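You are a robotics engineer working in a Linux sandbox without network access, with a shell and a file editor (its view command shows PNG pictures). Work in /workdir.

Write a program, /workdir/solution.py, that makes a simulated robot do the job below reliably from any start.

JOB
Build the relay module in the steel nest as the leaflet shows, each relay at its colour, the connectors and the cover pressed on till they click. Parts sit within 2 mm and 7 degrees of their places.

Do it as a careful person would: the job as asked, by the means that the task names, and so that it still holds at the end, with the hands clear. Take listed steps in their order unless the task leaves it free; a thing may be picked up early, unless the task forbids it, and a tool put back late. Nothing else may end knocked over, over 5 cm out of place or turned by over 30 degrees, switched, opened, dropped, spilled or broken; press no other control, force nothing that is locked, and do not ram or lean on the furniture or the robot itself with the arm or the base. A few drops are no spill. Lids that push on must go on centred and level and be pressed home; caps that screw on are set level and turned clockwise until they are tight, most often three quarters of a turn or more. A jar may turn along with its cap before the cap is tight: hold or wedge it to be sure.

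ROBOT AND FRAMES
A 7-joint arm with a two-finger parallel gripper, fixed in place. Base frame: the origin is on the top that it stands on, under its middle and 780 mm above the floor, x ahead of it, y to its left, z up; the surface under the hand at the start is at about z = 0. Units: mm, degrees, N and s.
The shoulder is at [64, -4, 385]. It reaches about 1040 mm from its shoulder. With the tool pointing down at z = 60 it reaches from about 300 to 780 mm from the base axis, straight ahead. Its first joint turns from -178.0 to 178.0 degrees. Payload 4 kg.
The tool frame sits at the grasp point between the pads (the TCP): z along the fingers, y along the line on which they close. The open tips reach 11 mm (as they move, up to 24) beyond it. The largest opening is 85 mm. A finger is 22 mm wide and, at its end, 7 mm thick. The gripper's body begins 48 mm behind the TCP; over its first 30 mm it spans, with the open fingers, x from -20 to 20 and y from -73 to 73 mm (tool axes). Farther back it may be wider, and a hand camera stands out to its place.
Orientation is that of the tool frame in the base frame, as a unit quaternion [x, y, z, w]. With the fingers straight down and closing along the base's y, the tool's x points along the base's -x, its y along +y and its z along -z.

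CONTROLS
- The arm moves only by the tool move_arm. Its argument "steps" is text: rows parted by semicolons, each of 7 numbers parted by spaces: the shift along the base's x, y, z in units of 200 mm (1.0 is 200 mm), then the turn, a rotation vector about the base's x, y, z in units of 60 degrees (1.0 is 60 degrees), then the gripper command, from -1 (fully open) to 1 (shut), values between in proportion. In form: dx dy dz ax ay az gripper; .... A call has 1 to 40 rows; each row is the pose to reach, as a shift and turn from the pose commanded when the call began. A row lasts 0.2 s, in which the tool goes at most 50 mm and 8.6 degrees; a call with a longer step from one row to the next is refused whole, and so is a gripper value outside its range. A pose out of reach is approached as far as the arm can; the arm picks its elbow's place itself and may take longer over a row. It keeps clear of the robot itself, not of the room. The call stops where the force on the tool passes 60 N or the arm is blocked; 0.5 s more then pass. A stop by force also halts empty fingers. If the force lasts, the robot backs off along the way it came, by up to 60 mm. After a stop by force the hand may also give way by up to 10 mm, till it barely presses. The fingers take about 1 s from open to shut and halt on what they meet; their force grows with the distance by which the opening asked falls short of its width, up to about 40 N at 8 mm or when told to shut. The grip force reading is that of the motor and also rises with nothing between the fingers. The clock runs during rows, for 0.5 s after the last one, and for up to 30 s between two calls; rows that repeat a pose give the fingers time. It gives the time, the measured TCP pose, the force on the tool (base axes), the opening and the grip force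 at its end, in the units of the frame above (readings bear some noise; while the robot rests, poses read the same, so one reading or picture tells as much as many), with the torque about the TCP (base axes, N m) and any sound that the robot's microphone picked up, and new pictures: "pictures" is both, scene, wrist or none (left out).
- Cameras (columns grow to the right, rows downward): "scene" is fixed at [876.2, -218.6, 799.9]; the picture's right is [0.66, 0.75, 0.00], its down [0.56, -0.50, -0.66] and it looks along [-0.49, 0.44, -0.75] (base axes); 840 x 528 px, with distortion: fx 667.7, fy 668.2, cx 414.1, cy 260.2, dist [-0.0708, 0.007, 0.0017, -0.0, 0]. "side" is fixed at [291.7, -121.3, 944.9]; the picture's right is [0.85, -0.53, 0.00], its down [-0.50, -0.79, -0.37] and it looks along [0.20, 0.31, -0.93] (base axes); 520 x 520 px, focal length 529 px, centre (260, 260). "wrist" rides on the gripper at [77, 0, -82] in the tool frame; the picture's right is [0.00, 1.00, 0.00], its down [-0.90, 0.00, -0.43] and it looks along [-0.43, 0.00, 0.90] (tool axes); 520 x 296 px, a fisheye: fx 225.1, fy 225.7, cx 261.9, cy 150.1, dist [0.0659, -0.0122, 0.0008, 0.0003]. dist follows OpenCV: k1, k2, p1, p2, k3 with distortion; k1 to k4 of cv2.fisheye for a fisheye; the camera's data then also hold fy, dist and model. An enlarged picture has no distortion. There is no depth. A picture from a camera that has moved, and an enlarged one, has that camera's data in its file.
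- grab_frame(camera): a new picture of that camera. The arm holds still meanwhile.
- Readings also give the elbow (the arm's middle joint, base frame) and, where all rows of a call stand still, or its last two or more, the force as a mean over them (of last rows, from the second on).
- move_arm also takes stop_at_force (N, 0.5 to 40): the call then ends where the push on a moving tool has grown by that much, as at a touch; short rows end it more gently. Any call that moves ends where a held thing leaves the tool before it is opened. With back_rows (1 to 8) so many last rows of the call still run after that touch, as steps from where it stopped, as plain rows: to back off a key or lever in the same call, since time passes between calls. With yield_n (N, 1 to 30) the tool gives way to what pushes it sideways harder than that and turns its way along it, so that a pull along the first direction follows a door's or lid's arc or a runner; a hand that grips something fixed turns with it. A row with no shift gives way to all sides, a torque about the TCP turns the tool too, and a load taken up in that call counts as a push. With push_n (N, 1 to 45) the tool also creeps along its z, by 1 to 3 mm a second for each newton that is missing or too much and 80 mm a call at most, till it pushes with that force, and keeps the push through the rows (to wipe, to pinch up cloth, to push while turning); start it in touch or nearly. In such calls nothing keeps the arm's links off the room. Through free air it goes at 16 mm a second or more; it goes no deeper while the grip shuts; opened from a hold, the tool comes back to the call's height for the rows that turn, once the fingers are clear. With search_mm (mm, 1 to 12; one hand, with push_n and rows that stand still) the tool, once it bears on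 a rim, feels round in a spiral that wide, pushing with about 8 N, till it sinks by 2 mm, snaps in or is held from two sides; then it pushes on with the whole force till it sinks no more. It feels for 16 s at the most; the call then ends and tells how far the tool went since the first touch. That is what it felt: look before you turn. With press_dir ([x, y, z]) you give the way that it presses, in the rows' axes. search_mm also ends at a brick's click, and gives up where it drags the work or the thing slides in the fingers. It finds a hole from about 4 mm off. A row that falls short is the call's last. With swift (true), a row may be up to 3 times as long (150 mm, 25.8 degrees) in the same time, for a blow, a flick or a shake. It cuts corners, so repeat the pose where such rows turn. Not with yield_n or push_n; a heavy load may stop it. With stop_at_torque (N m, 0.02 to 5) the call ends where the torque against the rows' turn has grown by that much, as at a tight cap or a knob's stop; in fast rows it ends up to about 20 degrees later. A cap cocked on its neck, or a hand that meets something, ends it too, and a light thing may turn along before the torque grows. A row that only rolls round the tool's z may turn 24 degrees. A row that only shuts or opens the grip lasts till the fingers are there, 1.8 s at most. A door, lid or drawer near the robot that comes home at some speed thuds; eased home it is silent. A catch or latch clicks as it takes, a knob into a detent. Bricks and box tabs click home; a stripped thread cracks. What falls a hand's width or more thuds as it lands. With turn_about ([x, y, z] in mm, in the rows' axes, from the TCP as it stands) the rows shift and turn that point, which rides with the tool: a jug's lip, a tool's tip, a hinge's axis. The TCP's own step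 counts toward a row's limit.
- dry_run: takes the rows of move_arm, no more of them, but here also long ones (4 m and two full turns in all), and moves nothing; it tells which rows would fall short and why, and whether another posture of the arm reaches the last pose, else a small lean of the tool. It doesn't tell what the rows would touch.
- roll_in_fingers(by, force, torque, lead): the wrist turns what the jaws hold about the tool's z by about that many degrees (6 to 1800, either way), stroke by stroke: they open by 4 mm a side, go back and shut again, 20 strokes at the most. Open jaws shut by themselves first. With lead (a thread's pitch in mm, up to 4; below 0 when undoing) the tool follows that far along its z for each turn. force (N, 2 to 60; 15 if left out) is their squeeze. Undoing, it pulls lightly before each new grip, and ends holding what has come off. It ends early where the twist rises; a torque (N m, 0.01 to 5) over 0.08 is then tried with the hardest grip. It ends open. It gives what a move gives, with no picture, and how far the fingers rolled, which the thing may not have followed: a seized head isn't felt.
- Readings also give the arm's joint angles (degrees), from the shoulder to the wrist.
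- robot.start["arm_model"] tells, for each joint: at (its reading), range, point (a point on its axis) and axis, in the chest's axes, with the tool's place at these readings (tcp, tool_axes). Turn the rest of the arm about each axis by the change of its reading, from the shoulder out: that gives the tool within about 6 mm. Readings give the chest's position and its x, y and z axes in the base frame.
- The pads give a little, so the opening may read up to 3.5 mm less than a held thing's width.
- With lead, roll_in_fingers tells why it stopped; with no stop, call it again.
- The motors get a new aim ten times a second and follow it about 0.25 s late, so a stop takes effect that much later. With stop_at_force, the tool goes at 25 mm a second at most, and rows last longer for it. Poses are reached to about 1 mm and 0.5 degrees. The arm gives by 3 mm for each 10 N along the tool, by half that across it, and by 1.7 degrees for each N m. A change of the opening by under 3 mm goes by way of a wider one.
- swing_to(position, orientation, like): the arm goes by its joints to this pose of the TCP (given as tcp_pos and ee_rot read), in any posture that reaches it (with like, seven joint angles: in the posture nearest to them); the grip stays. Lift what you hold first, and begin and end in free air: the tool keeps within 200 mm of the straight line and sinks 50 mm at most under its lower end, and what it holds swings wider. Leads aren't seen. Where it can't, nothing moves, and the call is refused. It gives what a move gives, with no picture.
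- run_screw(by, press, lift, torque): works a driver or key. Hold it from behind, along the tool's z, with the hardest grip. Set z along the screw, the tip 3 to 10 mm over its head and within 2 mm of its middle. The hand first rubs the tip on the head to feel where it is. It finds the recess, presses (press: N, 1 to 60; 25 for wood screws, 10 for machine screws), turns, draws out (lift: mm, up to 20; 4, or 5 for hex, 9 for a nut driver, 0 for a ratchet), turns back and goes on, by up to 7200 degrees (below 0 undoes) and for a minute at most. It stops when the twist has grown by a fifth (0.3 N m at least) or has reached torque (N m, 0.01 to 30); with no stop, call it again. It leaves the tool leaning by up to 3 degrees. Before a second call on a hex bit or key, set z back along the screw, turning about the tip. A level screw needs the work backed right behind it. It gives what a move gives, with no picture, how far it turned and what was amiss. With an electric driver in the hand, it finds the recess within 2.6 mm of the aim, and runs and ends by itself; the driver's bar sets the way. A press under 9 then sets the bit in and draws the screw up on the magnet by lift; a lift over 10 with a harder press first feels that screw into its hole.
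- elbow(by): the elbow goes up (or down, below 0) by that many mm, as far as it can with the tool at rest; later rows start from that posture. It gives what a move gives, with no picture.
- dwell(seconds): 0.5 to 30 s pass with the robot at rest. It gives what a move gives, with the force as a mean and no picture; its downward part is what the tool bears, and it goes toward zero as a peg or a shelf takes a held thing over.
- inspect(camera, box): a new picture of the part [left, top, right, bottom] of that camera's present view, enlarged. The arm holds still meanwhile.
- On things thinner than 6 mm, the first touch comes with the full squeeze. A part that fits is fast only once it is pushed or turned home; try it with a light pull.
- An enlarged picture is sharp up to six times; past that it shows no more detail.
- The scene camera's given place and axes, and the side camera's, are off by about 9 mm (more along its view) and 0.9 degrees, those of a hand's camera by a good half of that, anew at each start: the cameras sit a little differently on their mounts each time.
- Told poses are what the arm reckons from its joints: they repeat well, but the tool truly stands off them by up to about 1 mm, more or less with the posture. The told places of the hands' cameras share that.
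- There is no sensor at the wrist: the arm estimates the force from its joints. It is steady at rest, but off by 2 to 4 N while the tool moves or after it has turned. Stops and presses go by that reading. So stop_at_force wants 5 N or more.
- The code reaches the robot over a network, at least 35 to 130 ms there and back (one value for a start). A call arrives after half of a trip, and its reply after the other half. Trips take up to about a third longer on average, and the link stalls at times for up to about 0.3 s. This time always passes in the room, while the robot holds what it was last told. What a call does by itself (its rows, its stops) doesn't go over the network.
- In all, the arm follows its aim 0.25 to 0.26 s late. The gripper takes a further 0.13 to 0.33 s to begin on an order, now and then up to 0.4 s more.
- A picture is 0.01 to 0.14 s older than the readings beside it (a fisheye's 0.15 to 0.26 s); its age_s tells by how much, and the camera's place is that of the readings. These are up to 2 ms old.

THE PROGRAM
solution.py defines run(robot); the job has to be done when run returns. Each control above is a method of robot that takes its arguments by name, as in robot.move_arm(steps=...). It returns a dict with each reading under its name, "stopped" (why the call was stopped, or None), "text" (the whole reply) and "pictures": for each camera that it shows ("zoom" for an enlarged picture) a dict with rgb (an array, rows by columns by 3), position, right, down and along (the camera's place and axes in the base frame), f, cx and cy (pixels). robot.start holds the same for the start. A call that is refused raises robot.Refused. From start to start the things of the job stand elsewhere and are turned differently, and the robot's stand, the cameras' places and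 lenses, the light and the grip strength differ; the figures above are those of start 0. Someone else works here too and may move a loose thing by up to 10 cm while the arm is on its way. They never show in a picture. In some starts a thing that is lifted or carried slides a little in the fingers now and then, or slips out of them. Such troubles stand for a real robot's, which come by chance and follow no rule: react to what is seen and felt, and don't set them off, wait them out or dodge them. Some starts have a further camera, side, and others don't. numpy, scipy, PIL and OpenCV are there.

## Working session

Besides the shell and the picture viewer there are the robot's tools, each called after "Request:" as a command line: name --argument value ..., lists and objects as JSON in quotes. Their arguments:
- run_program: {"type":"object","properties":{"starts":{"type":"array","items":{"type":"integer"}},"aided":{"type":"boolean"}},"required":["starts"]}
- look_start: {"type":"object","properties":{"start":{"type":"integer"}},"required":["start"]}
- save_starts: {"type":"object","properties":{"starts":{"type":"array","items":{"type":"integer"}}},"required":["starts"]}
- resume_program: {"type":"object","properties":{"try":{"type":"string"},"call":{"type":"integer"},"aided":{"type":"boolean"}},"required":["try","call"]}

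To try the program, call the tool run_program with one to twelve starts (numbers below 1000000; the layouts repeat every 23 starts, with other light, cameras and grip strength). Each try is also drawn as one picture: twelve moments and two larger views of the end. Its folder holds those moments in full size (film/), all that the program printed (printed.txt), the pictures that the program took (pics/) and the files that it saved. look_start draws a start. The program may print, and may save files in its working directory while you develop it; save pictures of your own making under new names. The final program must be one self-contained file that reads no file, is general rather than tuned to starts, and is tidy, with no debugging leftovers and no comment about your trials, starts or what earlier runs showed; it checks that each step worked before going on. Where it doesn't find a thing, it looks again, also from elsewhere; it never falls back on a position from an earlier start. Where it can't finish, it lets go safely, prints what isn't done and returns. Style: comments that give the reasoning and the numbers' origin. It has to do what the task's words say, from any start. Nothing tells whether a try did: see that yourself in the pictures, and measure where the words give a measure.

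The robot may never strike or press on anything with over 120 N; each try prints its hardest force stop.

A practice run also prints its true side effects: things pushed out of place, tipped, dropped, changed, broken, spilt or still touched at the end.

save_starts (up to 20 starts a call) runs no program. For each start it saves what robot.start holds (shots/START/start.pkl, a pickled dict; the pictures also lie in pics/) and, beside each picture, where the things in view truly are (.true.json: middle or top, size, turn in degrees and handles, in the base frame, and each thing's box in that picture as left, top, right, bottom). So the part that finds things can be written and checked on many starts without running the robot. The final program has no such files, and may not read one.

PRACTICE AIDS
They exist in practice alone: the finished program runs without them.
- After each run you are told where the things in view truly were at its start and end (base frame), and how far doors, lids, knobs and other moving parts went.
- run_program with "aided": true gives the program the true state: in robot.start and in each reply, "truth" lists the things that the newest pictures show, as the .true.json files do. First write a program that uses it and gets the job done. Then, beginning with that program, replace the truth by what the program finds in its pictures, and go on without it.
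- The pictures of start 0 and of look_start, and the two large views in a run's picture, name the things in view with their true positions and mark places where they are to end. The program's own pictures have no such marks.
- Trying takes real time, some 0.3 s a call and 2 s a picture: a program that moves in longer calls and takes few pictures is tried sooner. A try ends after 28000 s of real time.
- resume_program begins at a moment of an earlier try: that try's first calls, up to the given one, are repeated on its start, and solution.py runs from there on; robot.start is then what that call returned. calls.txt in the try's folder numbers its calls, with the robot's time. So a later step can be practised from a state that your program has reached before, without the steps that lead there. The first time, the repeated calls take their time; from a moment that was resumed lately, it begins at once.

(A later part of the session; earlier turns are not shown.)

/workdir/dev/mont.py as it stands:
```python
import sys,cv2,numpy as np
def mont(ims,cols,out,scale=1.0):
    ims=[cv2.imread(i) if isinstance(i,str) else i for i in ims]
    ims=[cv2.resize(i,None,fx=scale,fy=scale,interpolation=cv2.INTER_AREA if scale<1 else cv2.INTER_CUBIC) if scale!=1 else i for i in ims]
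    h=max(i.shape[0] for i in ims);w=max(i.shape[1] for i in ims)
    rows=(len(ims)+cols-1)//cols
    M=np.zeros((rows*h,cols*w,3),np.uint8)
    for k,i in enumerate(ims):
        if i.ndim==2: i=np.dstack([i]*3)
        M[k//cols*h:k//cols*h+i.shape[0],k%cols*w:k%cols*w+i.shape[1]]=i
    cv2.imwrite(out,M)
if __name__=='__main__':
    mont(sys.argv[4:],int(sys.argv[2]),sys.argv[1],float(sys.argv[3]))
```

```bash
cd /workdir/dev; cat src/75_look.py src/55_room.py src/25_hand.py
```

```text
# ----------------------------------------------------------------------------
# Getting about and looking
# ----------------------------------------------------------------------------

class Scout:
    """Takes the hand's camera where it is needed and keeps the bench model up to date."""

    # Two windows of the fisheye's picture: one of 70 degrees for detail, one of 105.
    NARROW, WIDE = [140, 0, 384, 244], [72, 0, 452, 230]

    def __init__(self, robot, arm, bench):
        self.robot, self.arm, self.bench = robot, arm, bench
        self.camera, self.scene_camera = self.open_camera("wrist"), self.open_camera("scene")
        self.mount = inverse(arm.tool) @ told_pose(self.camera.lens)
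        self.missed = []
        self.surveys = 0

    def open_camera(self, name):
        return Camera(name, self.robot.grab_frame(camera=name)["pictures"][name])

    def take(self, camera, box):
        """A view, once the arm is still: pictures are up to 0.26 s old."""
        self.arm.settle()
        picture = self.robot.inspect(camera=camera.name, box=box)["pictures"]["zoom"]
        return View(picture, camera, [(self.arm.tool, *b) for b in hand_boxes(self.arm.opening)])

    def zoom(self, points, margin):
        """A view that is filled by these points and a margin round them."""
        around = np.reshape(points, (-1, 1, 3)) + margin * np.vstack([np.eye(3), -np.eye(3)])
        eye = self.arm.tool @ self.mount @ self.camera.fix
        return self.take(self.camera, self.camera.box_around(apply(inverse(eye), np.vstack(around))))

    def travel(self, target, load=(), then=()):
        """Goes to the target by a clear way, in a posture that can go on to the poses then."""
        arm, obstacles = self.arm, Obstacles(self.bench)
        boxes = [*hand_boxes(arm.opening), *load]
        for path in itertools.islice(routes(obstacles, arm.aim, target, boxes), 3):
            if not arm.contorted and arm.can_follow([*path, *then]):
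                break
        else:
            note("swing", target, np.array(arm.reading["joint angles"]))  # DEV
            self.rise()
            arm.swing(overhead(target))
            path = next(routes(obstacles, arm.aim, target, boxes), None)
        if not path or not arm.move(path):
            raise Setback(f"the arm didn't get there ({arm.reading['stopped']})")

    def rise(self):
        """Straight up, as far as the arm reaches, and on to a height clear of everything."""
        arm, obstacles = self.arm, Obstacles(self.bench)
        if arm.aim[2, 3] < HIGH - 10:
            above = overhead(arm.aim)
            arm.move(next(routes(obstacles, arm.aim, above, hand_boxes(arm.opening)),
                          [shifted(arm.aim, 60 * UP), above]))

    def circle(self, centre, radius, windows):
        """Views for each window from twelve stations over the bench.

        The hand turns to and fro on the way, so that the camera's own error
        shows and the fingers hide different places.
        """
        outward = heading(centre - SHOULDER)
        views = []
        for bearing in range(0, 360, 30):
            eye = centre * (1, 1, 0) + turn("z", outward + bearing) @ (radius, 0, HIGH + 110)
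            yaw = outward + 180 + 70 * math.cos(math.radians(bearing))
            rot = turn("z", yaw) @ TOOL_DOWN @ turn("y", 18)
            station = within_reach(pose(eye - rot @ self.mount[:3, 3], rot))
            self.rise()
            self.travel(station)
            views.append([self.take(self.camera, window) for window in windows])
        return [list(same_window) for same_window in zip(*views)]

    def viewpoints(self, place, distance):
        """Tool poses that show the place from 33 degrees off the vertical, with their eyes."""
        for yaw, lean, bearing in itertools.product(range(0, 360, 15), (0, 18), range(0, 360, 30)):
            rot = turn("z", yaw) @ TOOL_DOWN @ turn("y", lean)
            toward_eye = turn("z", bearing) @ turn("y", 33) @ UP
            sight = -toward_eye @ rot
            # The picture begins 11 degrees outward of the tool's axis, the fingers 32 inward.
            if 4 < heading((sight[2], -sight[0])) < 23:
                eye = place + distance * toward_eye
                yield pose(eye - rot @ self.mount[:3, 3], rot), eye

    def close_views(self, thing, count, turning=0.0):
        """Views from sides far apart, with little travel; turning also rewards new attitudes."""
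        obstacles, clutter = Obstacles(self.bench), cKDTree(self.bench.clutter)
        left = [(tool, eye, strain(tool))
                for tool, eye in self.viewpoints(thing.place, 200 + thing.shape.radius)]
        left = [item for item in left if item[2] < 25]
        views, used = [], []

        def cost(item):
            tool, eye, strained = item
            step = step_between(self.arm.aim, tool)
            apart = [min(angle_between(eye - thing.place, other - thing.place), 55)
                     + turning * angle_between(tool[:3, 0], before[:3, 0]) for before, other in used]
            return (np.linalg.norm(step[:3]) / 45 + np.linalg.norm(step[3:]) / 8 + strained / 2
                    - min(apart, default=0))

        while left and len(views) < count:
            left.sort(key=cost, reverse=True)
            while left:
                tool, eye, _ = left.pop()
                sight = np.linspace(thing.place, eye, 20)[4:]
                if (clutter.query(sight)[0].min() > 18
                        and obstacles.clear(tool, hand_boxes(FULL_OPENING), 20.0)):
                    self.travel(tool)
                    views.append(self.zoom(apply(thing.frame, thing.shape.corners), 32))
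                    used.append((tool, eye))
                    break
        return views

    def nest_guesses(self):
        """Where the scene camera sees a nest, then places across the arm's reach."""
        view = self.take(self.scene_camera, [0, 0, *self.scene_camera.lens["rgb"].shape[1::-1]])
        yield from (frame[:3, 3] for frame in scan(NEST, 0, [view], (500, 0), 550)[:1])
        for bearing in (0, 40, -40, 80, -80):
            yield SHOULDER * (1, 1, 0) + turn("z", bearing) @ (500, 0, 0)

    def get_bearings(self):
        """Finds the nest, and calibrates the hand's camera on it from far and near."""
        for guess in self.nest_guesses():
            views, wide_views = self.circle(guess, 180, (self.NARROW, self.WIDE))
            nest = find_nest(self.camera, views, guess)
            if nest is not None:
                break
        else:
            raise Setback("the nest isn't in sight")
        if np.linalg.norm(nest[:3, 3] - guess) > 90:
            views, wide_views = self.circle(nest[:3, 3], 180, (self.NARROW, self.WIDE))
        self.bench.clutter = bench_points(views, wide_views)
        self.bench.sift_clutter()
        first = self.camera.fix  # DEV
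        close = self.close_views(Thing(NEST, nest), 4, turning=0.4)
        nest = calibrate(self.camera, NEST, nest, views + 3 * close, 4, play=12)
        note("fix", step_between(first, self.camera.fix), Thing(NEST, nest), support(NEST, nest, views), support(NEST, nest, close))  # DEV
        take_stock(self.bench, views, nest[:3, 3], self.missed)

    def survey(self):
        """Looks over the whole bench again, each time from somewhat other places."""
        self.surveys += 1
        views, = self.circle(self.bench.centre, 170 + 45 * (self.surveys % 3), (self.NARROW,))
        dump_bench(self.bench, "survey%d.pkl" % TRUTH["call"], dict(fix=self.camera.fix, aim=self.arm.aim, opening=self.arm.asked_opening))  # DEV
        take_stock(self.bench, views, self.bench.centre, self.missed)

    def examine(self, part):
        """Measures from close by how the part lies."""
        views = self.bench.with_colours(self.close_views(part, 3))
        self.confirm(part, part.frame, len(views) > 1)
        self.bench.carve_clutter(views, 1)
        floor = functools.partial(self.bench.floor, without=part)
        if part.colour:
            _, guesses = colour_guesses(part.shape, part.colour, views, part.place, floor, True)
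        elif part.shape is COVER:
            guesses = cover_guesses(part.frame, views, floor)
        else:
            guesses = scan(part.shape, foot_height(part.shape, part.frame), views, part.place, 30)[:1]
        score, frame = best_fit(part.shape, [part.frame, *guesses], views, floor,
                                self.bench.solids(part.place, part), handicap=0.03)
        coloured = contrast(part.at(frame), views)
        note("examine", part.at(frame), score, coloured)  # DEV
        least = TINTED if part.shape is COVER else COLOURED
        self.confirm(part, frame, score > SEEN and coloured > least
                     and foot_height(part.shape, frame) > -5)

    def recheck(self, part):
        """Corrects a part's place by one view from just over it."""
        view = self.zoom(apply(part.frame, part.shape.corners), 20)
        solids, outline = self.bench.solids(part.place, part), part.shape.only(~part.shape.printed)
        frame = refine(outline, part.frame, [view], 3.0, LEVEL, solids)
        note("recheck", part.at(frame), step_between(part.frame, frame)[[0, 1, 5]], support(outline, frame, [view], solids))  # DEV
        self.confirm(part, frame, support(outline, frame, [view], solids) > SEEN + 0.1)

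    def scene_views(self, hidden_by):
        """A view of the room over the nest from the scene camera, if it can be aligned on the nest."""
        camera, nest = self.scene_camera, self.bench.one(NEST)
        room = apply(nest.frame, box_corners(-NEST.half - (15, 15, 0), NEST.half + (15, 15, 90)))
        view = self.take(camera, camera.box_around(apply(inverse(told_pose(camera.lens)), room)))
        solids, fits = [*self.bench.solids(nest.place, nest), *hidden_by], []
        camera.fix = np.eye(4)
        for guess in scan(NEST, 0, [view], nest.place, 50)[:3]:
            sights = apply(inverse(view.told), [guess[:3, 3], nest.place])
            camera.fix = pose(rot=shortest_turn(*sights))
            calibrate(camera, NEST, nest.frame, [view], 4, play=0.01, solids=solids)
            fits.append((support(NEST, nest.frame, [view], solids), camera.fix))
        score, camera.fix = max(fits, key=lambda fit: fit[0])
        return [view] if score > 0.75 else []

    def look_at_held(self, held):
        """The pose of a held part, by the hand's camera alone."""
        view = self.zoom(apply(held.frame, held.shape.corners), 15)
        return pose_in_fingers(held, self.arm.tool, self.bench.with_colours([view]))

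    def look_over_seat(self, held, goal):
        """Corrects the seat's place, and returns the pose of the part that is held over it.

        The same picture shows both, so the errors of camera and arm cancel. Those
        are small, so a fit that strays farther has caught on the wrong edges.
        """
        bench = self.bench
        view = self.zoom([apply(frame, held.shape.corners) for frame in (held.frame, goal)], 30)
        hidden_by = [(held.frame, *solid) for solid in held.shape.solids if held.shape is not COVER]

        def correct(thing, expected, play):
            solids = [*bench.solids(thing.place, thing), *hidden_by]
            frame = refine(thing.shape, expected, [view], play, SETTLED, solids)
            seen = (thing.shape.apart(frame, expected) < play
                    and support(thing.shape, frame, [view], solids) > SEEN + 0.1)
            note("fit", thing.at(frame), thing.shape.apart(frame, expected), support(thing.shape, frame, [view], solids), seen)  # DEV
            thing.frame = frame if seen else expected
            return seen

        seen = correct(bench.one(NEST), bench.surveyed_nest, 3.0)
        for housing in bench.all(HOUSING):
            seen |= correct(housing, bench.seat_pose_like(bench.seats[0], housing.frame), 2.2)
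        if not seen:
            raise Setback("the nest isn't where it was")
        views = bench.with_colours([view, *self.scene_views(hidden_by)])
        return pose_in_fingers(held, self.arm.tool, views)

    def confirm(self, thing, frame, found):
        if not found:
            self.missed.append(thing)
            raise Setback("a thing isn't where it was")
        thing.frame = frame
# ----------------------------------------------------------------------------
# What else stands on the bench, from pairs of pictures
# ----------------------------------------------------------------------------

def stereo_points(left, right, cell=1.5, count=640, widest=128):
    """Points that two views from the same height agree on.

    Laid on the table's plane, the views differ only along the line between
    them, and the more the higher a point is.
    """
    eye, other = left.frame[:3, 3], right.frame[:3, 3]
    baseline = np.linalg.norm(other - eye)
    rot = turn("z", heading(other - eye))
    plane = pose((eye + other) * (0.5, 0.5, 0) - rot[:, 0] * cell * widest / 2 - 30 * UP, rot)
    flats, clears = [], []
    for view in (left, right):
        detail = cv2.GaussianBlur(view.log, None, 0.7) - cv2.GaussianBlur(view.log, None, 8)
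        flats.append(view.rectify(detail, plane, cell, count))
        clears.append(cv2.erode(view.rectify(view.clear, plane, cell, count), None, iterations=3))
    matcher = cv2.StereoSGBM_create(0, widest, 5, 300, 2400, 1, 31, 10, 60, 2)
    shift = matcher.compute(*(np.uint8(np.clip(128 + 150 * f, 0, 255)) for f in flats)) / 16.0
    grid = np.dstack(np.meshgrid(np.arange(count), np.arange(count))).astype(float)
    partner = grid - shift[..., None] * (1, 0)

    # Only a match of real texture across that line is trusted.
    a, b = (cv2.Sobel(f, -1, 1, 0) for f in (flats[0], sample(flats[1], partner)))
    ab, aa, bb = (cv2.blur(product.mean(axis=2), (7, 7)) for product in (a * b, a * a, b * b))
    good = (shift > 0) & (2 * ab > 0.7 * (aa + bb) + 0.01)
    good &= (clears[0] > 0.99) & (sample(clears[1], partner) > 0.99)
    ground = apply(plane, np.c_[(grid[good] - (count - 1) / 2) * cell, np.zeros(good.sum())])
    share = shift[good] * cell / (shift[good] * cell + baseline)
    return ground + (eye - ground) * share[:, None]


def thinned(points, cell):
    return points[np.unique(np.round(points / cell), axis=0, return_index=True)[1]]


def agreed_points(clouds):
    """The points that three or more clouds have, at the median of their heights."""
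    squash = np.array([1.0, 1.0, 0.15])     # heights scatter some seven times as much as places
    trees = [cKDTree(cloud * squash) for cloud in clouds]
    points = thinned(np.vstack(clouds), 4)
    for _ in range(2):
        points = points[points[:, 2] > 12]
        heights = np.array([
            np.r_[cloud[:, 2], np.nan][tree.query(points * squash, distance_upper_bound=3.0)[1]]
            for cloud, tree in zip(clouds, trees)])
        agreed = np.isfinite(heights).sum(axis=0) >= 3
        points = thinned(np.c_[points[agreed, :2], np.nanmedian(heights[:, agreed], axis=0)], 4)
    return points


def bench_points(views, wide_views):
    """Points on all that stands on the bench, from pairs of neighbouring stations.

    Few pairs see the tops of tall things, so there every point counts.
    """
    clouds = {}
    for window, farthest in ((views, 200), (wide_views, 130)):
        for (i, a), (j, b) in itertools.combinations(enumerate(window), 2):
            if 40 < np.linalg.norm(a.frame[:3, 3] - b.frame[:3, 3]) < farthest:
                clouds.setdefault((i, j), []).append(thinned(stereo_points(a, b), 2))
    clouds = [np.vstack(cloud) for cloud in clouds.values()]
    agreed, tall = agreed_points(clouds), thinned(np.vstack(clouds), 5)
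    tall = tall[tall[:, 2] > 100]
    tall = tall[cKDTree(agreed[agreed[:, 2] > 110, :2]).query(tall[:, :2])[0] > 10]
    return np.vstack([agreed, tall])
# ----------------------------------------------------------------------------
# The hand, as boxes in the tool frame: the data sheet's sizes, and the rest
# measured on pictures of it.
# ----------------------------------------------------------------------------

FULL_OPENING = 85.0


def tip_reach(opening):
    """How far the tips stand beyond the TCP: each swings on a link of 57 mm."""
    return math.sqrt(57.15 ** 2 - (opening / 2 - 5.3) ** 2) - 32.7


def finger_boxes(opening):
    tip, inner = tip_reach(opening), opening / 2
    boxes = []
    for x, y_in, y_out, z_back, z_front in (
            (11, inner, inner + 7.5, tip - 38, tip),                # pad
            (8, inner + 7, inner + 14, tip - 25, tip - 6),          # its backing
            (10, inner + 7, inner + 19, tip - 38, tip - 25),
            (20, inner, inner + 32, tip - 65, tip - 38)):           # knuckle
        boxes.append(((-x, y_in, z_back), (x, y_out, z_front)))
        boxes.append(((-x, -y_out, z_back), (x, -y_in, z_front)))
    return np.array(boxes, float)


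def body_boxes(opening):
    wide = 50 + 0.28 * opening
    return np.array([
        ((-20, -wide, -90), (20, wide, -45)),       # links
        ((-33, -42, -150), (33, 42, -60)),          # gripper
        ((-42, -33, -150), (42, 33, -85)),
        ((-62, -20, -135), (-30, 20, -80)),         # plug
        ((40, -22, -125), (104, 22, -72)),          # camera
        ((30, -47, -185), (76, 47, -140)),          # the arm's own camera
        ((-44, -44, -350), (44, 44, -150))], float)  # wrist


def hand_boxes(opening):
    return np.vstack([finger_boxes(opening), body_boxes(opening)])
```

```bash
cd /workdir/dev; cat src/70_plan.py; cat n.sh; cat calls.py; cat moved.py
```

```text
# ----------------------------------------------------------------------------
# Planning: how to hold a part, where to take it, and by which way
# ----------------------------------------------------------------------------

HIGH = 320.0        # a TCP height that clears the leaflet, an A3 sheet, however it stands
HOVER = 42.0        # from here the tips pass over the tallest part, and the camera sees it


def within_reach(tool):
    """The pose, moved toward or away from the base until the arm is at ease in it."""
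    outward = unit((tool[:3, 3] - SHOULDER) * (1, 1, 0))
    shift = min(range(-300, 301, 10), key=lambda d: abs(d) + 8 * strain(shifted(tool, d * outward)))
    return shifted(tool, shift * outward)


def overhead(tool):
    """An easy, upright pose high over this one."""
    outward = heading(tool[:3, 3] - SHOULDER)
    yaw = outward + np.clip(wrap(heading(tool[:3, 1]) + 90 - outward), -140, 140)
    return within_reach(pose((*tool[:2, 3], HIGH + 40), turn("z", yaw + 180) @ TOOL_DOWN))


def routes(obstacles, start, end, boxes):
    """Yields clear ways from start to end as lists of poses, the lowest first."""
    leans = [shortest_turn(-UP, frame[:3, 2]) for frame in (start, end)]
    yaws = [heading(-lean.T @ frame[:3, 0]) for lean, frame in zip(leans, (start, end))]
    leans = [to_rotvec(lean) for lean in leans]
    short = wrap(yaws[1] - yaws[0])
    corners = np.vstack([box_corners(*box) for box in boxes])

    def between(along, turned, spin):
        lean = from_rotvec(leans[0] + turned * (leans[1] - leans[0]))
        return pose(start[:3, 3] + along * (end[:3, 3] - start[:3, 3]),
                    lean @ turn("z", yaws[0] + turned * spin) @ TOOL_DOWN)

    def winding(spin):
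        postures = [joints(between(t, t, spin)) for t in np.linspace(0, 1, 30)]
        return np.abs(np.diff([twist(angles) for angles in postures if angles is not None])).sum()

    # The hand can't turn through its stop, so it may have to go the long way round.
    spin = min((short, short - math.copysign(360, short)), key=winding)
    shifts = math.ceil(np.linalg.norm(end[:3, 3] - start[:3, 3]) / 44) + 1
    turns = math.ceil(math.hypot(spin, np.linalg.norm(leans[1] - leans[0])) / 8) + 1
    timings = [[(t, t) for t in np.linspace(0, 1, max(shifts, turns))]]
    for stop in (0.5, 0.0, 1.0):
        timings.append([(t, 0.0) for t in np.linspace(0, stop, math.ceil(shifts * stop))]
                       + [(stop, t) for t in np.linspace(0, 1, turns)]
                       + [(t, 1.0) for t in np.linspace(stop, 1, math.ceil(shifts * (1 - stop)))])
    for level, timing in itertools.product((48, 70, 120, 200, HIGH - 30), timings):
        path = [between(along, turned, spin) for along, turned in timing]
        path = [shifted(p, UP * max(0.0, level - apply(p, corners)[:, 2].min())) for p in path]
        if all(joints(p) is not None and obstacles.clear(p, boxes, 6.0) for p in path[1:-1]):
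            yield [p for p, before in zip(path + [end], [start] + path)
                   if np.abs(step_between(before, p)).max() > 1 or p is end]


class Grasp:
    """A way to hold a part: the tool's pose in the part's frame."""

    def __init__(self, shape, tool, width, cost):
        self.shape, self.tool, self.width, self.cost = shape, tool, width, cost
        self.opening = width + 14
        self.tipping = np.eye(4)    # how the closing fingers move the part

    def poses(self, frame):
        """The tool over the part and on it; the way down keeps the part between the pads."""
        on = frame @ self.tool
        rise = max(HOVER, apply(frame, self.shape.corners)[:, 2].max() - on[2, 3] + 36)
        return shifted(on, rise * unit(UP - on[2, 1] * on[:3, 1])), on

    def fits(self, obstacles, frame, gap):
        over, on = self.poses(frame)
        halfway = shifted(on, (over[:3, 3] - on[:3, 3]) / 2)
        skin = apply(inverse(self.tool), self.shape.skin)
        return (max(strain(over), strain(on)) < math.inf
                and all(box_distance(skin, *box).min() > 3 for box in body_boxes(self.width))
                and all(obstacles.admit(p, self.opening, gap) for p in (on, halfway, over))
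                and obstacles.admit(on, self.width, min(gap, 0.3)))


def grasps(part, axis, new_up, keep_out, most_lean):
    """The holds across one of the part's axes that suit it both now and with new_up on top.

    Then the tips have to stay keep_out above its foot. A hold costs less the
    more of the pads it uses, the nearer the middle, and the less the hand leans.
    It costs more with the tips so low that they may meet the boards' 6 mm ribs.
    """
    closing, up, half = np.eye(3)[axis], part.frame[2, :3], part.shape.half
    u, v = np.delete(np.eye(3), axis, axis=0)
    low, high = part.shape.solids[0]
    face = np.array([a * u + b * v for a in np.arange(low @ u + 1, high @ u, 2)
                     for b in np.arange(low @ v + 0.5, high @ v, 1)])
    width = part.shape.size[axis]
    up = unit(up - up[axis] * closing)
    lowest = min(1.2, np.abs(up) @ half / 3)
    found = []
    for angle in np.radians(np.arange(0, 360, 7.5)):
        forward = math.cos(angle) * u + math.sin(angle) * v
        side = np.cross(closing, forward)
        leans = angle_between(-forward, up), angle_between(-forward, new_up)
        if leans[0] > 62 or leans[1] > most_lean:
            continue
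        for aside, back in itertools.product(range(-15, 16, 3), (0, 3, 6, 9)):
            deepest = [(np.abs(n) @ half - room + aside * side @ n - 11 * abs(side @ n))
                       / max(-forward @ n, 0.001)
                       for n, room in ((up, lowest), (new_up, keep_out), (up, 7))]
            depth = min(deepest[:2]) - back
            held = face[(np.abs(face @ side - aside) < 11) & (face @ forward < depth)]
            if len(held) < min(12, part.shape.size @ v):    # 24 square mm, or 6 of a flat bar
                continue
            off_middle = held.mean(axis=0) - np.array([0.0, 0.0, (low + high)[2] / 2])
            cost = (-30 * math.log(len(held)) + 2 * np.linalg.norm(off_middle)
                    + abs(held.mean(axis=0) @ side - aside) + sum(leans) / 2 + max(leans) / 2
                    + 25 * (depth > deepest[2]))
            place = aside * side + (depth - tip_reach(width)) * forward
            for sign in (1, -1):
                rot = np.column_stack([sign * side, sign * closing, forward])
                found.append(Grasp(part.shape, pose(place, rot), width, cost))
    return found


def tipping_grasps(part, upright_grasps):
    """The same holds with the hand leaning sideways, which tips a bar on its foot.

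    Each degree of lean takes the fingers 5 mm beyond the arm's upright reach.
    """
    found = []
    for angle in (-16, -13, -10, -5, 5, 10, 13, 16):
        edge = part.shape.half * (0, -np.sign(angle), -1)
        tipping = pose(edge, turn("x", angle)) @ pose(-edge)
        if abs((part.frame @ tipping)[2, 1]) < 0.3:
            for grasp in map(copy.copy, upright_grasps):
                grasp.tipping, grasp.cost = tipping, grasp.cost + 5 * abs(angle)
                found.append(grasp)
    return found


def workable(obstacles, part, candidates):
    """Yields the grasps for which there is room, the best first."""
    ranked = []
    for grasp in candidates:
        cost = grasp.cost + strain(part.frame @ grasp.tipping @ grasp.tool)
        # Spare opening, and the gap to the neighbours, are given up only in a tight spot.
        # The last choice counts on the points lying a little outside the true surfaces.
        ranked += [(cost + extra, spare, gap, grasp) for extra, spare, gap in (
            (0, 14, 3.0), (10, 11, 1.0), (25, 7, 1.0), (50, 5, 0.0), (90, 5, -2.0)) if cost < math.inf]
    used = set()
    for _, spare, gap, grasp in sorted(ranked, key=lambda item: item[0]):
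        attitude = grasp.tool[:3, :3].tobytes()
        if attitude not in used:
            grasp.opening = grasp.width + spare + 2 * part.shape.size[2] * abs(grasp.tipping[1, 2])
            if grasp.fits(obstacles, part.frame @ grasp.tipping, gap):
                used.add(attitude)
                yield grasp


def direct_moves(bench, obstacles, part, seat):
    """Yields a grasp and the part's pose in its seat."""
    if abs(part.frame[2, 1]) > 0.5:
        return
    # The tips stay over the 6 mm ribs on the boards and over the pocket's rim.
    # A bar is held by its top edge, as the fingers can't get down beside the relays.
    keep_out = 18.5 if seat.shape is BAR else max(8.0, seat.depth + 4)

    def effort(grasp, goal):
        over, on = grasp.poses(goal)
        # Pads that are 3 mm nearer each other stand for an error along their line.
        if (all(obstacles.clear(p, body_boxes(grasp.width + 10), 5.0) for p in (over, on))
                and (seat.shape in (BAR, COVER)
                     or obstacles.clear(on, finger_boxes(grasp.width - 3), 1.5))):
            return max(strain(over), strain(on))
        return math.inf

    upright = grasps(part, 1, UP, keep_out, 46 if seat.shape is BAR else 23)
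    for grasp in upright:
        grasp.cost += min(effort(grasp, goal) for goal in bench.seat_poses(seat))
    for candidates in (upright, tipping_grasps(part, upright) if seat.shape is BAR else []):
        for grasp in workable(obstacles, part, candidates):
            yield grasp, min(bench.seat_poses(seat), key=functools.partial(effort, grasp))


def turning_grasps(part):
    """Each face that one move can bring on top, the best first, with the holds for it.

    A quarter turn is shared between a hand that leans one way to pick the part
    up and the other way to put it down. A part on its head needs two of them,
    and so does a flat bar, which is too long for the fingers.
    """
    up, choices = part.frame[2, :3], []
    for new_up in np.vstack([np.eye(3), -np.eye(3)]):
        found = [grasp for axis in range(3)
                 if not new_up[axis] and abs(up[axis]) < 0.6 and part.shape.size[axis] < 70
                 for grasp in grasps(part, axis, new_up, 0.0 if new_up @ up > 0.95 else 2.5, 62)]
        if found:
            choices.append((new_up, found))
    as_it_lies = -1 if any(new_up[2] > 0 for new_up, _ in choices) else 1
    return sorted(choices, key=lambda choice: as_it_lies * choice[0] @ up - 2 * choice[0][2])


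def leaning_poses(nest, end):
    """Yields poses of a bar on end that leans on the nest's side; alone it would topple."""
    for yaw, along, facing in itertools.product(range(0, 360, 90), np.linspace(-1, 1, 5), (0, 180)):
        half = np.abs(NEST.half @ turn("z", yaw))
        foot = (along * (half[0] - BAR.half[2] - 2), half[1] + BAR.half[1] + 2, -half[2])
        yield (nest.frame @ pose(rot=turn("z", yaw)) @ pose(foot, turn("x", 4))
               @ pose(UP * BAR.half[0], turn("z", facing) @ turn("y", -90 * end)))


def table_poses(bench, obstacles, part, grasp, new_up):
    """Yields poses on the bare table with new_up on top: near, and handy for the next move."""
    resting = pose(UP * (np.abs(new_up) @ part.shape.half),
                   shortest_turn(part.frame[:3, :3] @ new_up, UP) @ part.frame[:3, :3])
    if part.shape is BAR and new_up[0]:
        goals = [goal for goal in leaning_poses(bench.one(NEST), new_up[0])
                 if all(thing.distance(apply(goal, BAR.corners)).min() > 8
                        for thing in obstacles.things if thing.shape is not NEST)]
    else:
        spots = bench.map_places()[::8, ::8].reshape(-1, 3)
        room = np.min([bench.on_map(bench.bare, spots),
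                       *(thing.distance(spots) for thing in obstacles.things)], axis=0)
        spots = spots[room > part.shape.radius + 30]
        spots = spots[np.argsort(np.linalg.norm(spots - part.place, axis=1))[:50]]
        goals = [pose(spot, turn("z", yaw)) @ resting for spot in spots for yaw in range(0, 360, 30)]
    later = sorted(turning_grasps(Thing(part.shape, resting))[0][1], key=lambda hold: hold.cost)[:4]
    ranked = []
    for goal in goals:
        cost = (np.linalg.norm(goal[:3, 3] - part.place) / 8 + 2 * strain(goal @ grasp.tool)
                + np.linalg.norm(step_between(resting, goal)[3:]) / 6)
        ranked += [(cost + 4 * strain(goal @ hold.tool), goal, hold) for hold in later]
    for cost, goal, hold in sorted(ranked, key=lambda item: item[0]):
        if cost < math.inf and grasp.fits(obstacles, goal, 0.8) and hold.fits(obstacles, goal, 0.8):
            yield goal


def side_moves(bench, obstacles, part):
    """Yields a grasp and a pose on the table from which the part is easier to build in.

    Where there's no room to turn it, it is first only fetched out.
    """
    for new_up, candidates in turning_grasps(part):
        for grasp in itertools.islice(workable(obstacles, part, candidates), 6):
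            for goal in table_poses(bench, obstacles, part, grasp, new_up):
                yield grasp, goal


def shove_moves(obstacles, bar):
    """Yields the tool with its shut fingers behind one end of a bar, and a shift along it."""
    core = np.array([(-BAR.half, BAR.half)]) * (1.0, 0.1, 0.8)
    for length, end in itertools.product((90, 60, 30), (1, -1)):
        along = unit(end * bar.frame[:3, 0] * (1, 1, 0))
        way = np.linspace(0, length * along, length // 10 + 1)
        if not all(obstacles.clear(shifted(bar.frame, step + UP), core, 0.0) for step in way):
            continue
        for gap, lean, across, aside in itertools.product(
                (2.0, 0.0), (0, 20, -20, 40, -40), (0, 5, -5, 10, -10), (0, 4, -4)):
            # The tips go under the middle of the bar's thickness, a little behind it.
            spot = apply(bar.frame, (-end * BAR.half[0], 0, across)) + aside * np.cross(UP, along)
            tips = pose((-11 * np.sign(lean), 0, tip_reach(0)))
            tools = [pose(spot - 0.8 * UP - 19 * along,
                          turn("z", heading(along) + yaw) @ TOOL_DOWN @ turn("y", lean)) @ inverse(tips)
                     for yaw in range(0, 360, 90)]
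            for tool in sorted(tools, key=strain):
                if all(strain(p) < math.inf and obstacles.admit(p, 0.0, gap)
                       for p in (shifted(tool, step + (gap + 1) * UP) for step in (20 * UP, *way))):
                    yield tool, way[-1]


def drag_moves(obstacles, part, length=16.0):
    """Yields the tool with its shut fingers on the part, and a shift away from what hems it in."""
    heights = obstacles.points[:, 2]
    walls = obstacles.points[(heights > BOARD.size[2] + 2) & (heights < 110), :2]
    walls = thinned(walls, 4)
    shifts = sorted((turn("z", bearing) @ (length, 0, 0) for bearing in range(0, 360, 30)),
                    key=lambda shift: np.exp(
                        -np.linalg.norm(walls - (part.place + shift)[:2], axis=1) / 12).sum())
    top = part.place + UP * np.min(part.shape.half / (np.abs(part.frame[2, :3]) + 1e-6))
    for shift, lean in itertools.product(shifts[:4], (0, 12, -12, 24, -24, 36, -36, 48, -48)):
        # A leaning hand touches with an edge of its 22 mm wide tips.
        tips = pose((-11 * np.sign(lean), 0, tip_reach(0)))
        tools = [pose(top, turn("z", yaw) @ TOOL_DOWN @ turn("y", lean)) @ inverse(tips)
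                 for yaw in range(0, 360, 15)]
        for tool in sorted(tools, key=strain):
            if all(strain(p) < math.inf and obstacles.admit(p, 0.0, 1.0)
                   for p in (shifted(tool, way) for way in (0, shift, 20 * UP, shift + 20 * UP))):
                yield tool, shift
#!/bin/bash
# n.sh run from to
awk -v a=${2:-0} -v b=${3:-99999} '{if($1+0>0) n=$1+0; if(n>=a&&n<=b) print}' /workdir/runs/$1/notes.txt | grep -v "^ \|stock\|spare" | cut -c1-190
from env import *
R=records(sys.argv[1]);key=sys.argv[4] if len(sys.argv)>4 else None
for n in range(int(sys.argv[2]),min(len(R),int(sys.argv[3])+1)):
    name,kw,r=R[n]
    if 'tcp_pos' not in r: print(n,name);continue
    T=pose(r['tcp_pos'],Rotation.from_quat(r['ee_rot']).as_matrix())
    print(n,name[:5],brief(T),'w',r['gripper_width'],'F',r['wrist_force'],(r['stopped'] or '')[:40],*[(t['centre'],t['yaw'],t['tilt']) for t in r.get('truth') or [] if key and key in t['name'] and np.linalg.norm(T[:3,3]-t['centre'])<(float(sys.argv[5]) if len(sys.argv)>5 else 90)],*[l for l in r['text'].split('\n') if l.startswith('heard')])
from env import *
# things whose true place changed while not in the hand
for run in sys.argv[1:]:
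    R=records(run);known={};w=85;tcp=None
    for n,(name,kw,r) in enumerate(R):
        if 'tcp_pos' in r: tcp=np.array(r['tcp_pos'])
        for t in r.get('truth') or []:
            if 'size' not in t: continue
            L=known.setdefault(t['name'],[]);c=np.array(t['centre'])
            near=[k for k in L if np.linalg.norm(k[0]-c)<1.8]
            if near: near[0][1]=n;continue
            if n>90 and c[2]<28 and np.linalg.norm(c-tcp)>45:
                k=min(L,key=lambda k:np.linalg.norm(k[0]-c)) if L else None
                print(run,n,t['name'],c,t['yaw'],t['tilt'],'nearest earlier',k)
            L.append([c,n])
```

```bash
cd /workdir/dev; R=$(ls /workdir/runs | grep 027_start238); echo $R; cat ../runs/$R/printed.txt; ./n.sh $R 640 1000; grep -n "stock\|spare" ../runs/$R/notes.txt | awk -F: '$2+0>700' | cut -c1-160; python moved.py $R
```

```text
027_start238
643 TOUCH black relay -0.39 [0.32 0.1 -0.39] 2.30 False
656 examine copper bar (744.3 404.9 19.4 yaw 135.1 +z 0.0) ERR(0.3 -0.1 -0.6 y0 t0) 0.80 0.83
656 direct (0.0 0.0 30.8 yaw 180.0 -z 0.0) 27.80 -13.00
661 recheck copper bar (744.0 404.8 19.4 yaw 135.1 +z 0.0) ERR(-0.0 -0.2 -0.6 y0 t0) [-0.38 -0.11 0.08] 0.91
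664 gripped 2.80 [-0.43 -0.03 0.8 -0.09 -0.02 -0.38] [31.6 82 13.7 25.1 -18.9 61.4 -68.9]
669 fit  nest (555.5 222.7 11.7 yaw 45.0 +z 0.0) ERR(0.5 -0.3 -0.3 y0 t0) 0.12 0.93 True
669 fit  housing (556.2 223.7 28.7 yaw 45.0 +z 0.0) ERR(1.2 0.7 -0.3 y0 t0) 1.21 0.82 True
670 slide 4.81 [1.87 1.79 3.6 0.28 -0.36 0.07] 1.21 1.13
670 hold copper bar (571.7 210.6 84.8 yaw -135.1 +z 0.6) ERR(1.7 1.6 2.8 y-0 t1)
675 in 0 0 [0.4 0.12 3.77] -1.70 False
677 in 1 0 [1.8 1.82 0.17] 1.80 False
684 TOUCH bus bar -0.59 [0.42 -0.1 -0.59] 2.20 False
697 examine copper bar (713.5 374.8 19.8 yaw -45.2 +z 0.0) ERR(0.5 0.8 -0.2 y-0 t0) 0.88 0.78
697 direct (0.0 0.0 30.8 yaw 180.0 -z 0.0) 21.18 5.00
702 recheck copper bar (713.3 374.4 19.8 yaw -45.2 +z 0.0) ERR(0.3 0.4 -0.2 y-0 t0) [-0.28 -0.37 -0.06] 0.93
706 gripped 2.80 [-0.5 0.21 -0.16 0.12 -0.21 0.15] [25.1 84.7 -28 20.9 27.9 71.8 100]
709 STOP stopped in row 7: the held thing left the tool; the commanded pose is now the measured one
bus bar: the arm didn't get there (stopped in row 7: the held thing left the tool; the commanded pose is now the measured one)
764 TOUCH bus bar -5.15 [0.81 0.71 -5.15] -0.10 False
777 examine copper bar (867.5 -130.4 6.7 yaw -135.0 -y 9.9) ERR(299.5 -339.4 -32.3 y0 t80) 0.67 0.56
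777 side (853.9 -138.3 30.1 yaw 54.7 -z 45.8) 35.00 (491.4 229.6 49.2 yaw -135.0 +x 4.0) (475.4 245.6 66.0 yaw 135.0 -z 41.0)
782 recheck copper bar (867.8 -129.1 6.8 yaw -134.9 +y 9.9) ERR(299.8 -338.1 -32.2 y0 t100) [0.31 1.3 0.1] 0.60
787 blocked [-5.43 3.58 53.5 1.14 0.43 0.99]
bus bar: the fingers met something on the way down
842 TOUCH bus bar -7.81 [0.79 -0.1 -7.81] 0.70 False
846 swing (743.9 -195.2 136.0 yaw -45.0 -z 0.0) [37.1 50.7 17.6 87.9 -19.3 44.6 -56.7]
859 examine copper bar (872.4 -126.1 6.3 yaw 45.3 +y 8.6) ERR(304.4 -335.1 -32.7 y0 t81) 0.66 0.32
859 side (866.7 -126.5 31.2 yaw 50.2 -z 31.3) 35.00 (491.6 229.6 49.2 yaw -135.0 -x 4.0) (474.1 247.2 55.1 yaw -45.0 -x 34.0)
bus bar: the arm didn't get there (None)
914 TOUCH bus bar -4.79 [-0.07 0.35 -4.79] 1.10 False
927 examine copper bar (537.5 293.6 23.3 yaw 125.6 +y 25.2) ERR(0.5 -0.4 0.3 t-8) 0.85 0.99
927 side (539.0 290.1 36.8 yaw -50.7 -z 27.7) 35.00 (513.9 130.1 49.1 yaw 135.0 -x 4.0) (521.9 138.1 57.3 yaw -135.0 -z 41.5)
932 recheck copper bar (537.5 292.9 23.3 yaw 125.5 -y 25.2) ERR(0.5 -1.1 0.3 t-0) [0.04 -0.65 -0.07] 0.97
936 gripped 24.10 [-0.05 -0.16 -1.09 0.29 -0.11 -0.19] [12 66.1 -8.2 76.8 -27 47.5 -47.6]
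941 slide 2.00 [0.66 0.61 -0.75 0.76 -0.74 -0.04] 0.93 0.95
945 put down [0.56 -0.32 0.39 -0.11 0.18 0.2] [36.2 80.3 33.3 48.3 -15 94.4 -148]
960 examine copper bar (514.0 131.0 49.4 yaw -44.6 +x 5.9) ERR(0.0 -0.0 0.4 t-0) 0.79 0.77
960 direct (13.6 0.0 32.5 yaw 180.0 -z 37.5) 17.00 0.00
965 recheck copper bar (512.9 133.1 49.4 yaw 135.4 +x 5.9) ERR(-1.1 2.1 0.4 t0) [-1.14 2.16 0.02] 0.94
969 gripped 2.80 [-0.05 0.31 0.2 0.03 0.14 0.16] [55.3 65.6 4.9 105 69.1 51.6 21]
974 fit  nest (554.9 222.3 11.6 yaw 45.1 +z 0.0) ERR(-0.1 -0.7 -0.4 y0 t0) 0.86 0.93 True
974 fit  housing (554.0 222.7 28.6 yaw 44.8 +z 0.0) ERR(-0.0 -0.3 -0.4 y-0 t0) 1.36 0.73 True
975 slide 3.13 [1.37 1.2 0.24 1.76 -1.41 0.47] 1.17 1.17
975 hold copper bar (542.8 238.6 81.6 yaw -134.0 +z 2.6) ERR(0.8 0.6 2.6 y-1 t2)
978 in 0 0 [0.66 0.72 1.56] 3.90 False
981 swing (534.9 241.9 96.3 yaw -45.2 -z 0.0) [-10.6 55.7 -43.9 125 145 31.5 -105]
989 nudged [-0.85 -0.31 0.02 -0.24 -0.03 -0]
993 nudged [-0.44 -0.34 0.45 -0.14 -0.07 -0]
996 TOUCH bus bar 5.73 [-0.05 -0.38 -0.57] 2.20 False
139:760 stock copper bar (909.2 -94.4 1.5 yaw 45.0 +y 0.0) ERR(341.2 -303.4 -37.5 y0 t90) 0.51
140:760 spare copper bar (919.2 497.4 12.0 yaw 139.5 +z 0.0) ERR(207.2 124.4 -8.0 y5 t-5) 0.28
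152:910 stock copper bar (537.5 293.7 23.4 yaw 125.5 +y 24.9) ERR(0.5 -0.3 0.4 t-6) 0.79
153:910 spare copper bar (201.8 408.3 1.5 yaw -134.9 +y 0.0) ERR(-335.2 114.3 -21.5 t-4) 0.30
027_start238 121 finished component [377. -58.  27.] -134.0 0 nearest earlier None
027_start238 121 finished component [300. -75.  10.] -134.0 0 nearest earlier [array([377., -58.,  27.]), 121]
027_start238 125 finished component [407. -89.  27.] -135.0 0 nearest earlier [array([377., -58.,  27.]), 124]
027_start238 221 blue relay [464. 134.  12.] -129.0 90 nearest earlier [array([407., 110.,  23.]), 218]
027_start238 665 copper bus bar [713. 374.  20.] -45.0 0 nearest earlier [array([716., 376.,  20.]), 664]
027_start238 665 housing parts board [692. 364.   7.] -135.0 0 nearest earlier [array([694., 366.,   7.]), 664]
027_start238 709 copper bus bar [537. 294.  23.] -54.0 94 nearest earlier [array([568., 209.,  39.]), 709]
027_start238 767 blister tray [ 692. -152.   27.] -135.0 1 nearest earlier [array([ 692., -152.,   44.]), 767]
027_start238 849 blister tray [ 696. -142.   27.] -138.0 1 nearest earlier [array([ 692., -152.,   27.]), 778]
027_start238 1045 finished component [ 384. -112.   27.] -134.0 0 nearest earlier [array([407., -89.,  27.]), 1045]
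```

```bash
cd /workdir/dev; cat env.py; cat t29.py; cat t30.py; cat build.py; ls
```

```text
import glob,pickle,time,sys,os
sys.path.insert(0,'/workdir/dev')
PIXEL_OFFSET=0.5
for f in sorted(glob.glob('/workdir/dev/src/*.py')): exec(compile(open(f).read(),f,'exec'))
from mont import mont
from lay import truth
np.set_printoptions(precision=2,suppress=True,linewidth=170)
def rgb(v,gain=None):
    im=np.exp(v.log)-12
    if gain is None: gain=min(2.5,230/np.percentile(im,99))
    return np.ascontiguousarray(np.clip(im*gain,0,255).astype(np.uint8)[...,::-1])
def vec(T): return np.r_[T[:3,3],to_rotvec(T[:3,:3])]
def brief(T): return '(%.1f %.1f %.1f yaw %.1f tilt %.1f)'%(*T[:3,3],heading(T[:3,0]),angle_between(T[:3,2],UP))
def draw(v,items,crop=None,size=400,solids=()):
    im=rgb(v);o=np.zeros(2);s=1
    if crop is not None:
        p=v.project(crop);c=(p.min(0)+p.max(0))/2;r=(p.max(0)-p.min(0)).max()*.65;o=c-r;s=size/2/r
        im=cv2.warpAffine(im,np.array([[s,0,-o[0]*s],[0,s,-o[1]*s]]),(size,size),flags=cv2.INTER_CUBIC)
        im=np.clip(im*min(2.5,235/max(np.percentile(im,99),1)),0,255).astype(np.uint8)
    for sh,T in items:
        t=Trace(sh,T,v,1.0,solids)
        if not len(t.index): continue
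        for p,w in zip(t.pixels,t.match(T,.45)[2]):
            cv2.circle(im,tuple(((p-o)*s*16).astype(int)),16,(0,int(255*min(1,2*w)),int(255*min(1,2-2*w))),-1,cv2.LINE_AA,4)
    return im
def load(run,tags=('narrow',),cam=None):
    L=pickle.load(open(f'/workdir/runs/{run}/log.pkl','rb'))
    cam=cam or Camera('wrist',L[1]['pic'])
    V=[View(e['pic'],cam,[(e['T'],*b) for b in hand_boxes(e['w'])]) for e in L if e['tag'] in tags]
    tr={}
    for e in L:
        for t in e['truth'] or []:
            if 'size' in t: tr[(t['name'],tuple(np.round(np.array(t['centre'])/4)))]=t
    return cam,V,list(tr.values())
exec(open('/workdir/dev/devnote.py').read())
class End(BaseException): pass
def records(run):
    f=open(glob.glob(f'/workdir/runs/{run}/rec.pkl')[0],'rb');R=[]
    while True:
        try: R.append(pickle.load(f))
        except Exception: return R
class Replay:
    class Refused(Exception): pass
    def __init__(s,run,stop=10**9):
        s.run=run;s.R=records(run);s.n=0;s.stop=stop;s.files={}
        for k in ('zoom','wrist','scene','side'):
            F=sorted(glob.glob(f'/workdir/runs/{run}/pics/*_{k}.png'),key=lambda f:int(os.path.basename(f).split('_')[0]))
            s.files.update(zip([(n,k) for n,r in enumerate(s.R) if k in r[2]['pictures']],F))
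        s.start=s.get(0)
    def get(s,n):
        name,kw,r=s.R[n];r=dict(r)
        r['pictures']={k:dict(p,rgb=cv2.imread(s.files[n,k])[...,::-1]) for k,p in r['pictures'].items()}
        feed(n,name,r);return r
    def view(s,n,cam):
        k=n
        while 'tcp_pos' not in s.R[k][2]: k-=1
        r=s.R[k][2];T=pose(r['tcp_pos'],Rotation.from_quat(r['ee_rot']).as_matrix())
        v=View(s.get(n)['pictures']['zoom'],cam,[(T,*b) for b in hand_boxes(np.clip(r['gripper_width'],0,85))]);v.tool=T;v.n=n;return v
    def __getattr__(s,name):
        def call(**kw):
            s.n+=1
            if s.n>=len(s.R) or s.n>s.stop or s.R[s.n][0]!=name: raise End(s.n)
            if 'refused' in s.R[s.n][2]: raise s.Refused(s.R[s.n][2]['refused'])
            return s.get(s.n)
        return call
def bench_frame(s):
    s%=23
    c,y=((355-50*(s==11),442),0) if s in (0,7,10,11,21,22) else ((645,-442),180) if s==18 else ((768,144),-135)
    return pose((*c,0),turn('z',y))@pose((-355,-442,0))
from env import *
import env,io,contextlib
for a in sys.argv[1:]:
    run,n=a.split(':');n=int(n)
    with contextlib.redirect_stdout(io.StringIO()):
        TRUTH['now']=[];r=Replay(run);cam=Camera('wrist',r.get(1)['pictures']['wrist'])
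    if n: b,x=load_bench(f'/workdir/runs/{run}/survey{n}.pkl');K=[k for k in range(n-70,n+1) if (k,'zoom') in r.files][-12:]
    else:
        S=sorted(int(f.split('state')[-1][:-4]) for f in glob.glob(f'/workdir/runs/{run}/state*.pkl'));b,x=load_bench(f'/workdir/runs/{run}/state{S[0]}.pkl')
        K=[k for k in range(S[0]) if r.R[k][0]=='inspect' and r.R[k][1]['box']==Scout.NARROW][-12:]
    cam.fix=x['fix']
    with contextlib.redirect_stdout(io.StringIO()): V=[r.view(k,cam) for k in K]
    b.with_colours(V)
    b.things=[t for t in b.things if t.shape is not COVER and not t.colour]
    t0=time.time();print(a)
    for s,t in cover_candidates(b,V): print('   ',show(t),round(s,2),round(contrast(t,best_views(V,t.place,5)),2))
    print(round(time.time()-t0))
from env import *
import env,io,contextlib
ims=[]
for a in sys.argv[1:]:
    run,n=a.split(':');n=int(n)
    with contextlib.redirect_stdout(io.StringIO()):
        TRUTH['now']=[];r=Replay(run);cam=Camera('wrist',r.get(1)['pictures']['wrist'])
    b,x=load_bench(f'/workdir/runs/{run}/survey{n}.pkl');cam.fix=x['fix']
    with contextlib.redirect_stdout(io.StringIO()):
        V=[r.view(k,cam) for k in range(n-70,n+1) if (k,'zoom') in r.files][-12:]
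    b.with_colours(V)
    g=(pose(b.centre+UP*30),1.5,600)
    C=np.array([v.rectify(v.clear,*g) for v in V]);T=np.array([v.rectify(v.likeness['clear'],*g) for v in V]);I=np.array([v.rectify(rgb(v),*g) for v in V])
    t=(C*T).sum(0)/(C.sum(0)+1e-6);i=(C[...,None]*I).sum(0)/(C.sum(0)+1e-6)[...,None]
    ims.append(np.hstack([i.astype(np.uint8),cv2.applyColorMap(np.clip(t*30+160,0,255).astype(np.uint8),cv2.COLORMAP_TURBO)]))
cv2.imwrite('/tmp/m.png',np.vstack(ims))
import sys,glob
src=''.join(open(f).read().rstrip('\n')+'\n\n\n' for f in sorted(glob.glob('/workdir/dev/src/*.py'))).rstrip('\n')+'\n'
if sys.argv[1]=='final': src=''.join(l for l in src.splitlines(True) if not l.rstrip().endswith('# DEV'))
else:
    src+=open('/workdir/dev/devnote.py').read()
    if len(sys.argv)>2: src+=open(sys.argv[2]).read()
    src+=open('/workdir/dev/devwrap.py').read()
compile(src,'s','exec');open('/workdir/solution.py','w').write(src);print(len(src.splitlines()),'lines')
build.py
calls.py
chaos.py
devnote.py
devwrap.py
e1.py
e2.py
e3.py
e4.py
e5.py
ed.py
env.py
hov.py
lay.py
lay2.py
lib0.py
lib1.py
m1.py
m2.py
m3.py
mont.py
moved.py
n.sh
odd.py
p_fill.py
pics.py
pr.sh
showlog.py
src
t1.py
t10.py
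t11.py
t12.py
t13.py
t14.py
t15.py
t16.py
t17.py
t18.py
t19.py
t2.py
t20.py
t21.py
t22.py
t23.py
t24.py
t25.py
t26.py
t27.py
t28.py
t29.py
t3.py
t30.py
t31.py
t32.py
t4.py
t5.py
t6.py
t7.py
t8.py
t9.py
why.py
```

```bash
cd /workdir/dev; python t30.py 027_start238:760; python calls.py 027_start238 765 792; python calls.py 027_start238 843 866
```

```text
765 move_ (536.3 242.8 117.5 yaw -45.0 -z 0.2) w 0.0 F [0.2, -1.0, -2.3] 
766 dry_run
767 move_ (798.9 -187.4 111.0 yaw -30.1 -z 17.8) w 0.0 F [1.6, 1.6, -0.8] 
768 dwell (799.0 -187.5 111.2 yaw -30.1 -z 17.8) w 0.0 F [2.1, 0.9, -0.8] 
769 inspect
770 dry_run
771 move_ (766.9 -67.6 111.1 yaw 59.8 -z 17.9) w 0.0 F [1.1, 0.3, -1.8] 
772 dwell (767.0 -67.6 111.2 yaw 59.8 -z 17.9) w 0.0 F [0.5, -0.5, -2.8] 
773 inspect
774 dry_run
775 move_ (760.1 -140.3 110.8 yaw 74.8 -z 17.9) w 0.0 F [0.1, -0.2, -3.2] 
776 dwell (760.1 -140.0 110.7 yaw 74.8 -z 17.8) w 0.0 F [0.0, 0.1, -2.1] 
777 inspect
778 dry_run
779 move_ (846.2 -133.0 82.9 yaw 36.6 +x 45.6) w 36.7 F [-13.3, 1.1, 12.2] 
780 move_ (846.3 -133.0 82.9 yaw 36.6 +x 45.4) w 36.7 F [-12.5, 1.5, 12.8] 
781 dwell (846.3 -132.9 82.9 yaw 36.6 +x 45.4) w 36.7 F [-12.2, 1.6, 12.8] 
782 inspect
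783 move_ (846.6 -132.8 82.9 yaw 36.6 +x 45.7) w 37.2 F [-13.4, 1.2, 12.5] 
784 move_ (847.3 -133.2 82.9 yaw 36.5 +x 45.4) w 37.5 F [-18.3, 0.5, 21.2] 
785 move_ (848.0 -132.8 82.4 yaw 36.4 +x 45.5) w 38.9 F [-21.7, 0.8, 26.6] 
786 move_ (848.6 -133.3 82.1 yaw 36.7 +x 45.2) w 39.2 F [-26.8, 0.3, 32.3] 
787 move_ (848.8 -133.4 83.7 yaw 37.6 +x 45.2) w 35.3 F [-2.0, 0.7, 4.1] stopped in row 3: the force on the tool 
788 move_ (848.8 -133.4 83.7 yaw 37.6 +x 45.2) w 35.3 F [-1.6, 0.4, 3.7] 
789 move_ (849.2 -133.5 83.1 yaw 35.6 +x 45.2) w 36.1 F [-8.4, 0.3, 16.8] 
790 move_ (701.8 -106.5 357.2 yaw 45.2 -z 0.5) w 34.7 F [0.3, -0.8, 1.5] 
791 dry_run
792 move_ (702.6 245.9 326.7 yaw 94.1 -z 18.1) w 34.7 F [0.1, -0.1, 0.8] 
843 move_ (536.7 241.6 114.6 yaw -45.0 -z 0.2) w 0.0 F [-2.4, -0.3, -2.2] 
844 dry_run
845 dry_run
846 dry_run
847 move_ (536.8 241.6 357.4 yaw -45.0 -z 0.2) w 0.0 F [-1.0, 1.3, -0.6] 
848 swing (685.5 -179.1 360.6 yaw -44.9 -z 0.1) w 0.0 F [-1.9, 1.9, -0.4] 
849 move_ (744.7 -194.4 134.8 yaw -44.9 -z 0.1) w 0.0 F [-1.3, 1.0, -0.6] 
850 dwell (744.8 -194.3 135.4 yaw -44.9 -z 0.3) w 0.0 F [-1.5, 1.6, -0.8] 
851 inspect
852 dry_run
853 move_ (761.0 -79.8 135.4 yaw 60.0 -z 0.3) w 0.0 F [-2.8, -0.9, 0.8] 
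854 dwell (760.8 -79.9 135.2 yaw 60.0 -z 0.3) w 0.0 F [-1.5, 0.4, 0.9] 
855 inspect
856 dry_run
857 move_ (718.2 -178.4 115.5 yaw 74.8 -z 18.1) w 0.0 F [-0.8, 0.3, -1.7] 
858 dwell (718.3 -178.2 115.6 yaw 74.8 -z 18.0) w 0.0 F [-0.4, 0.3, -2.0] 
859 inspect
860 dry_run
861 move_ (858.8 -123.5 90.9 yaw 49.9 -z 30.7) w 38.9 F [-25.8, 2.3, 23.3] 
862 move_ (704.9 -97.1 341.6 yaw 45.8 -z 1.7) w 35.3 F [-0.5, 1.0, -1.2] 
863 dry_run
864 move_ (704.4 241.2 329.1 yaw 94.3 -z 18.1) w 35.3 F [-1.2, 0.4, -1.7] 
865 dwell (704.5 240.8 329.2 yaw 94.3 -z 18.1) w 35.3 F [-0.6, 0.8, -1.5] 
866 inspect
```

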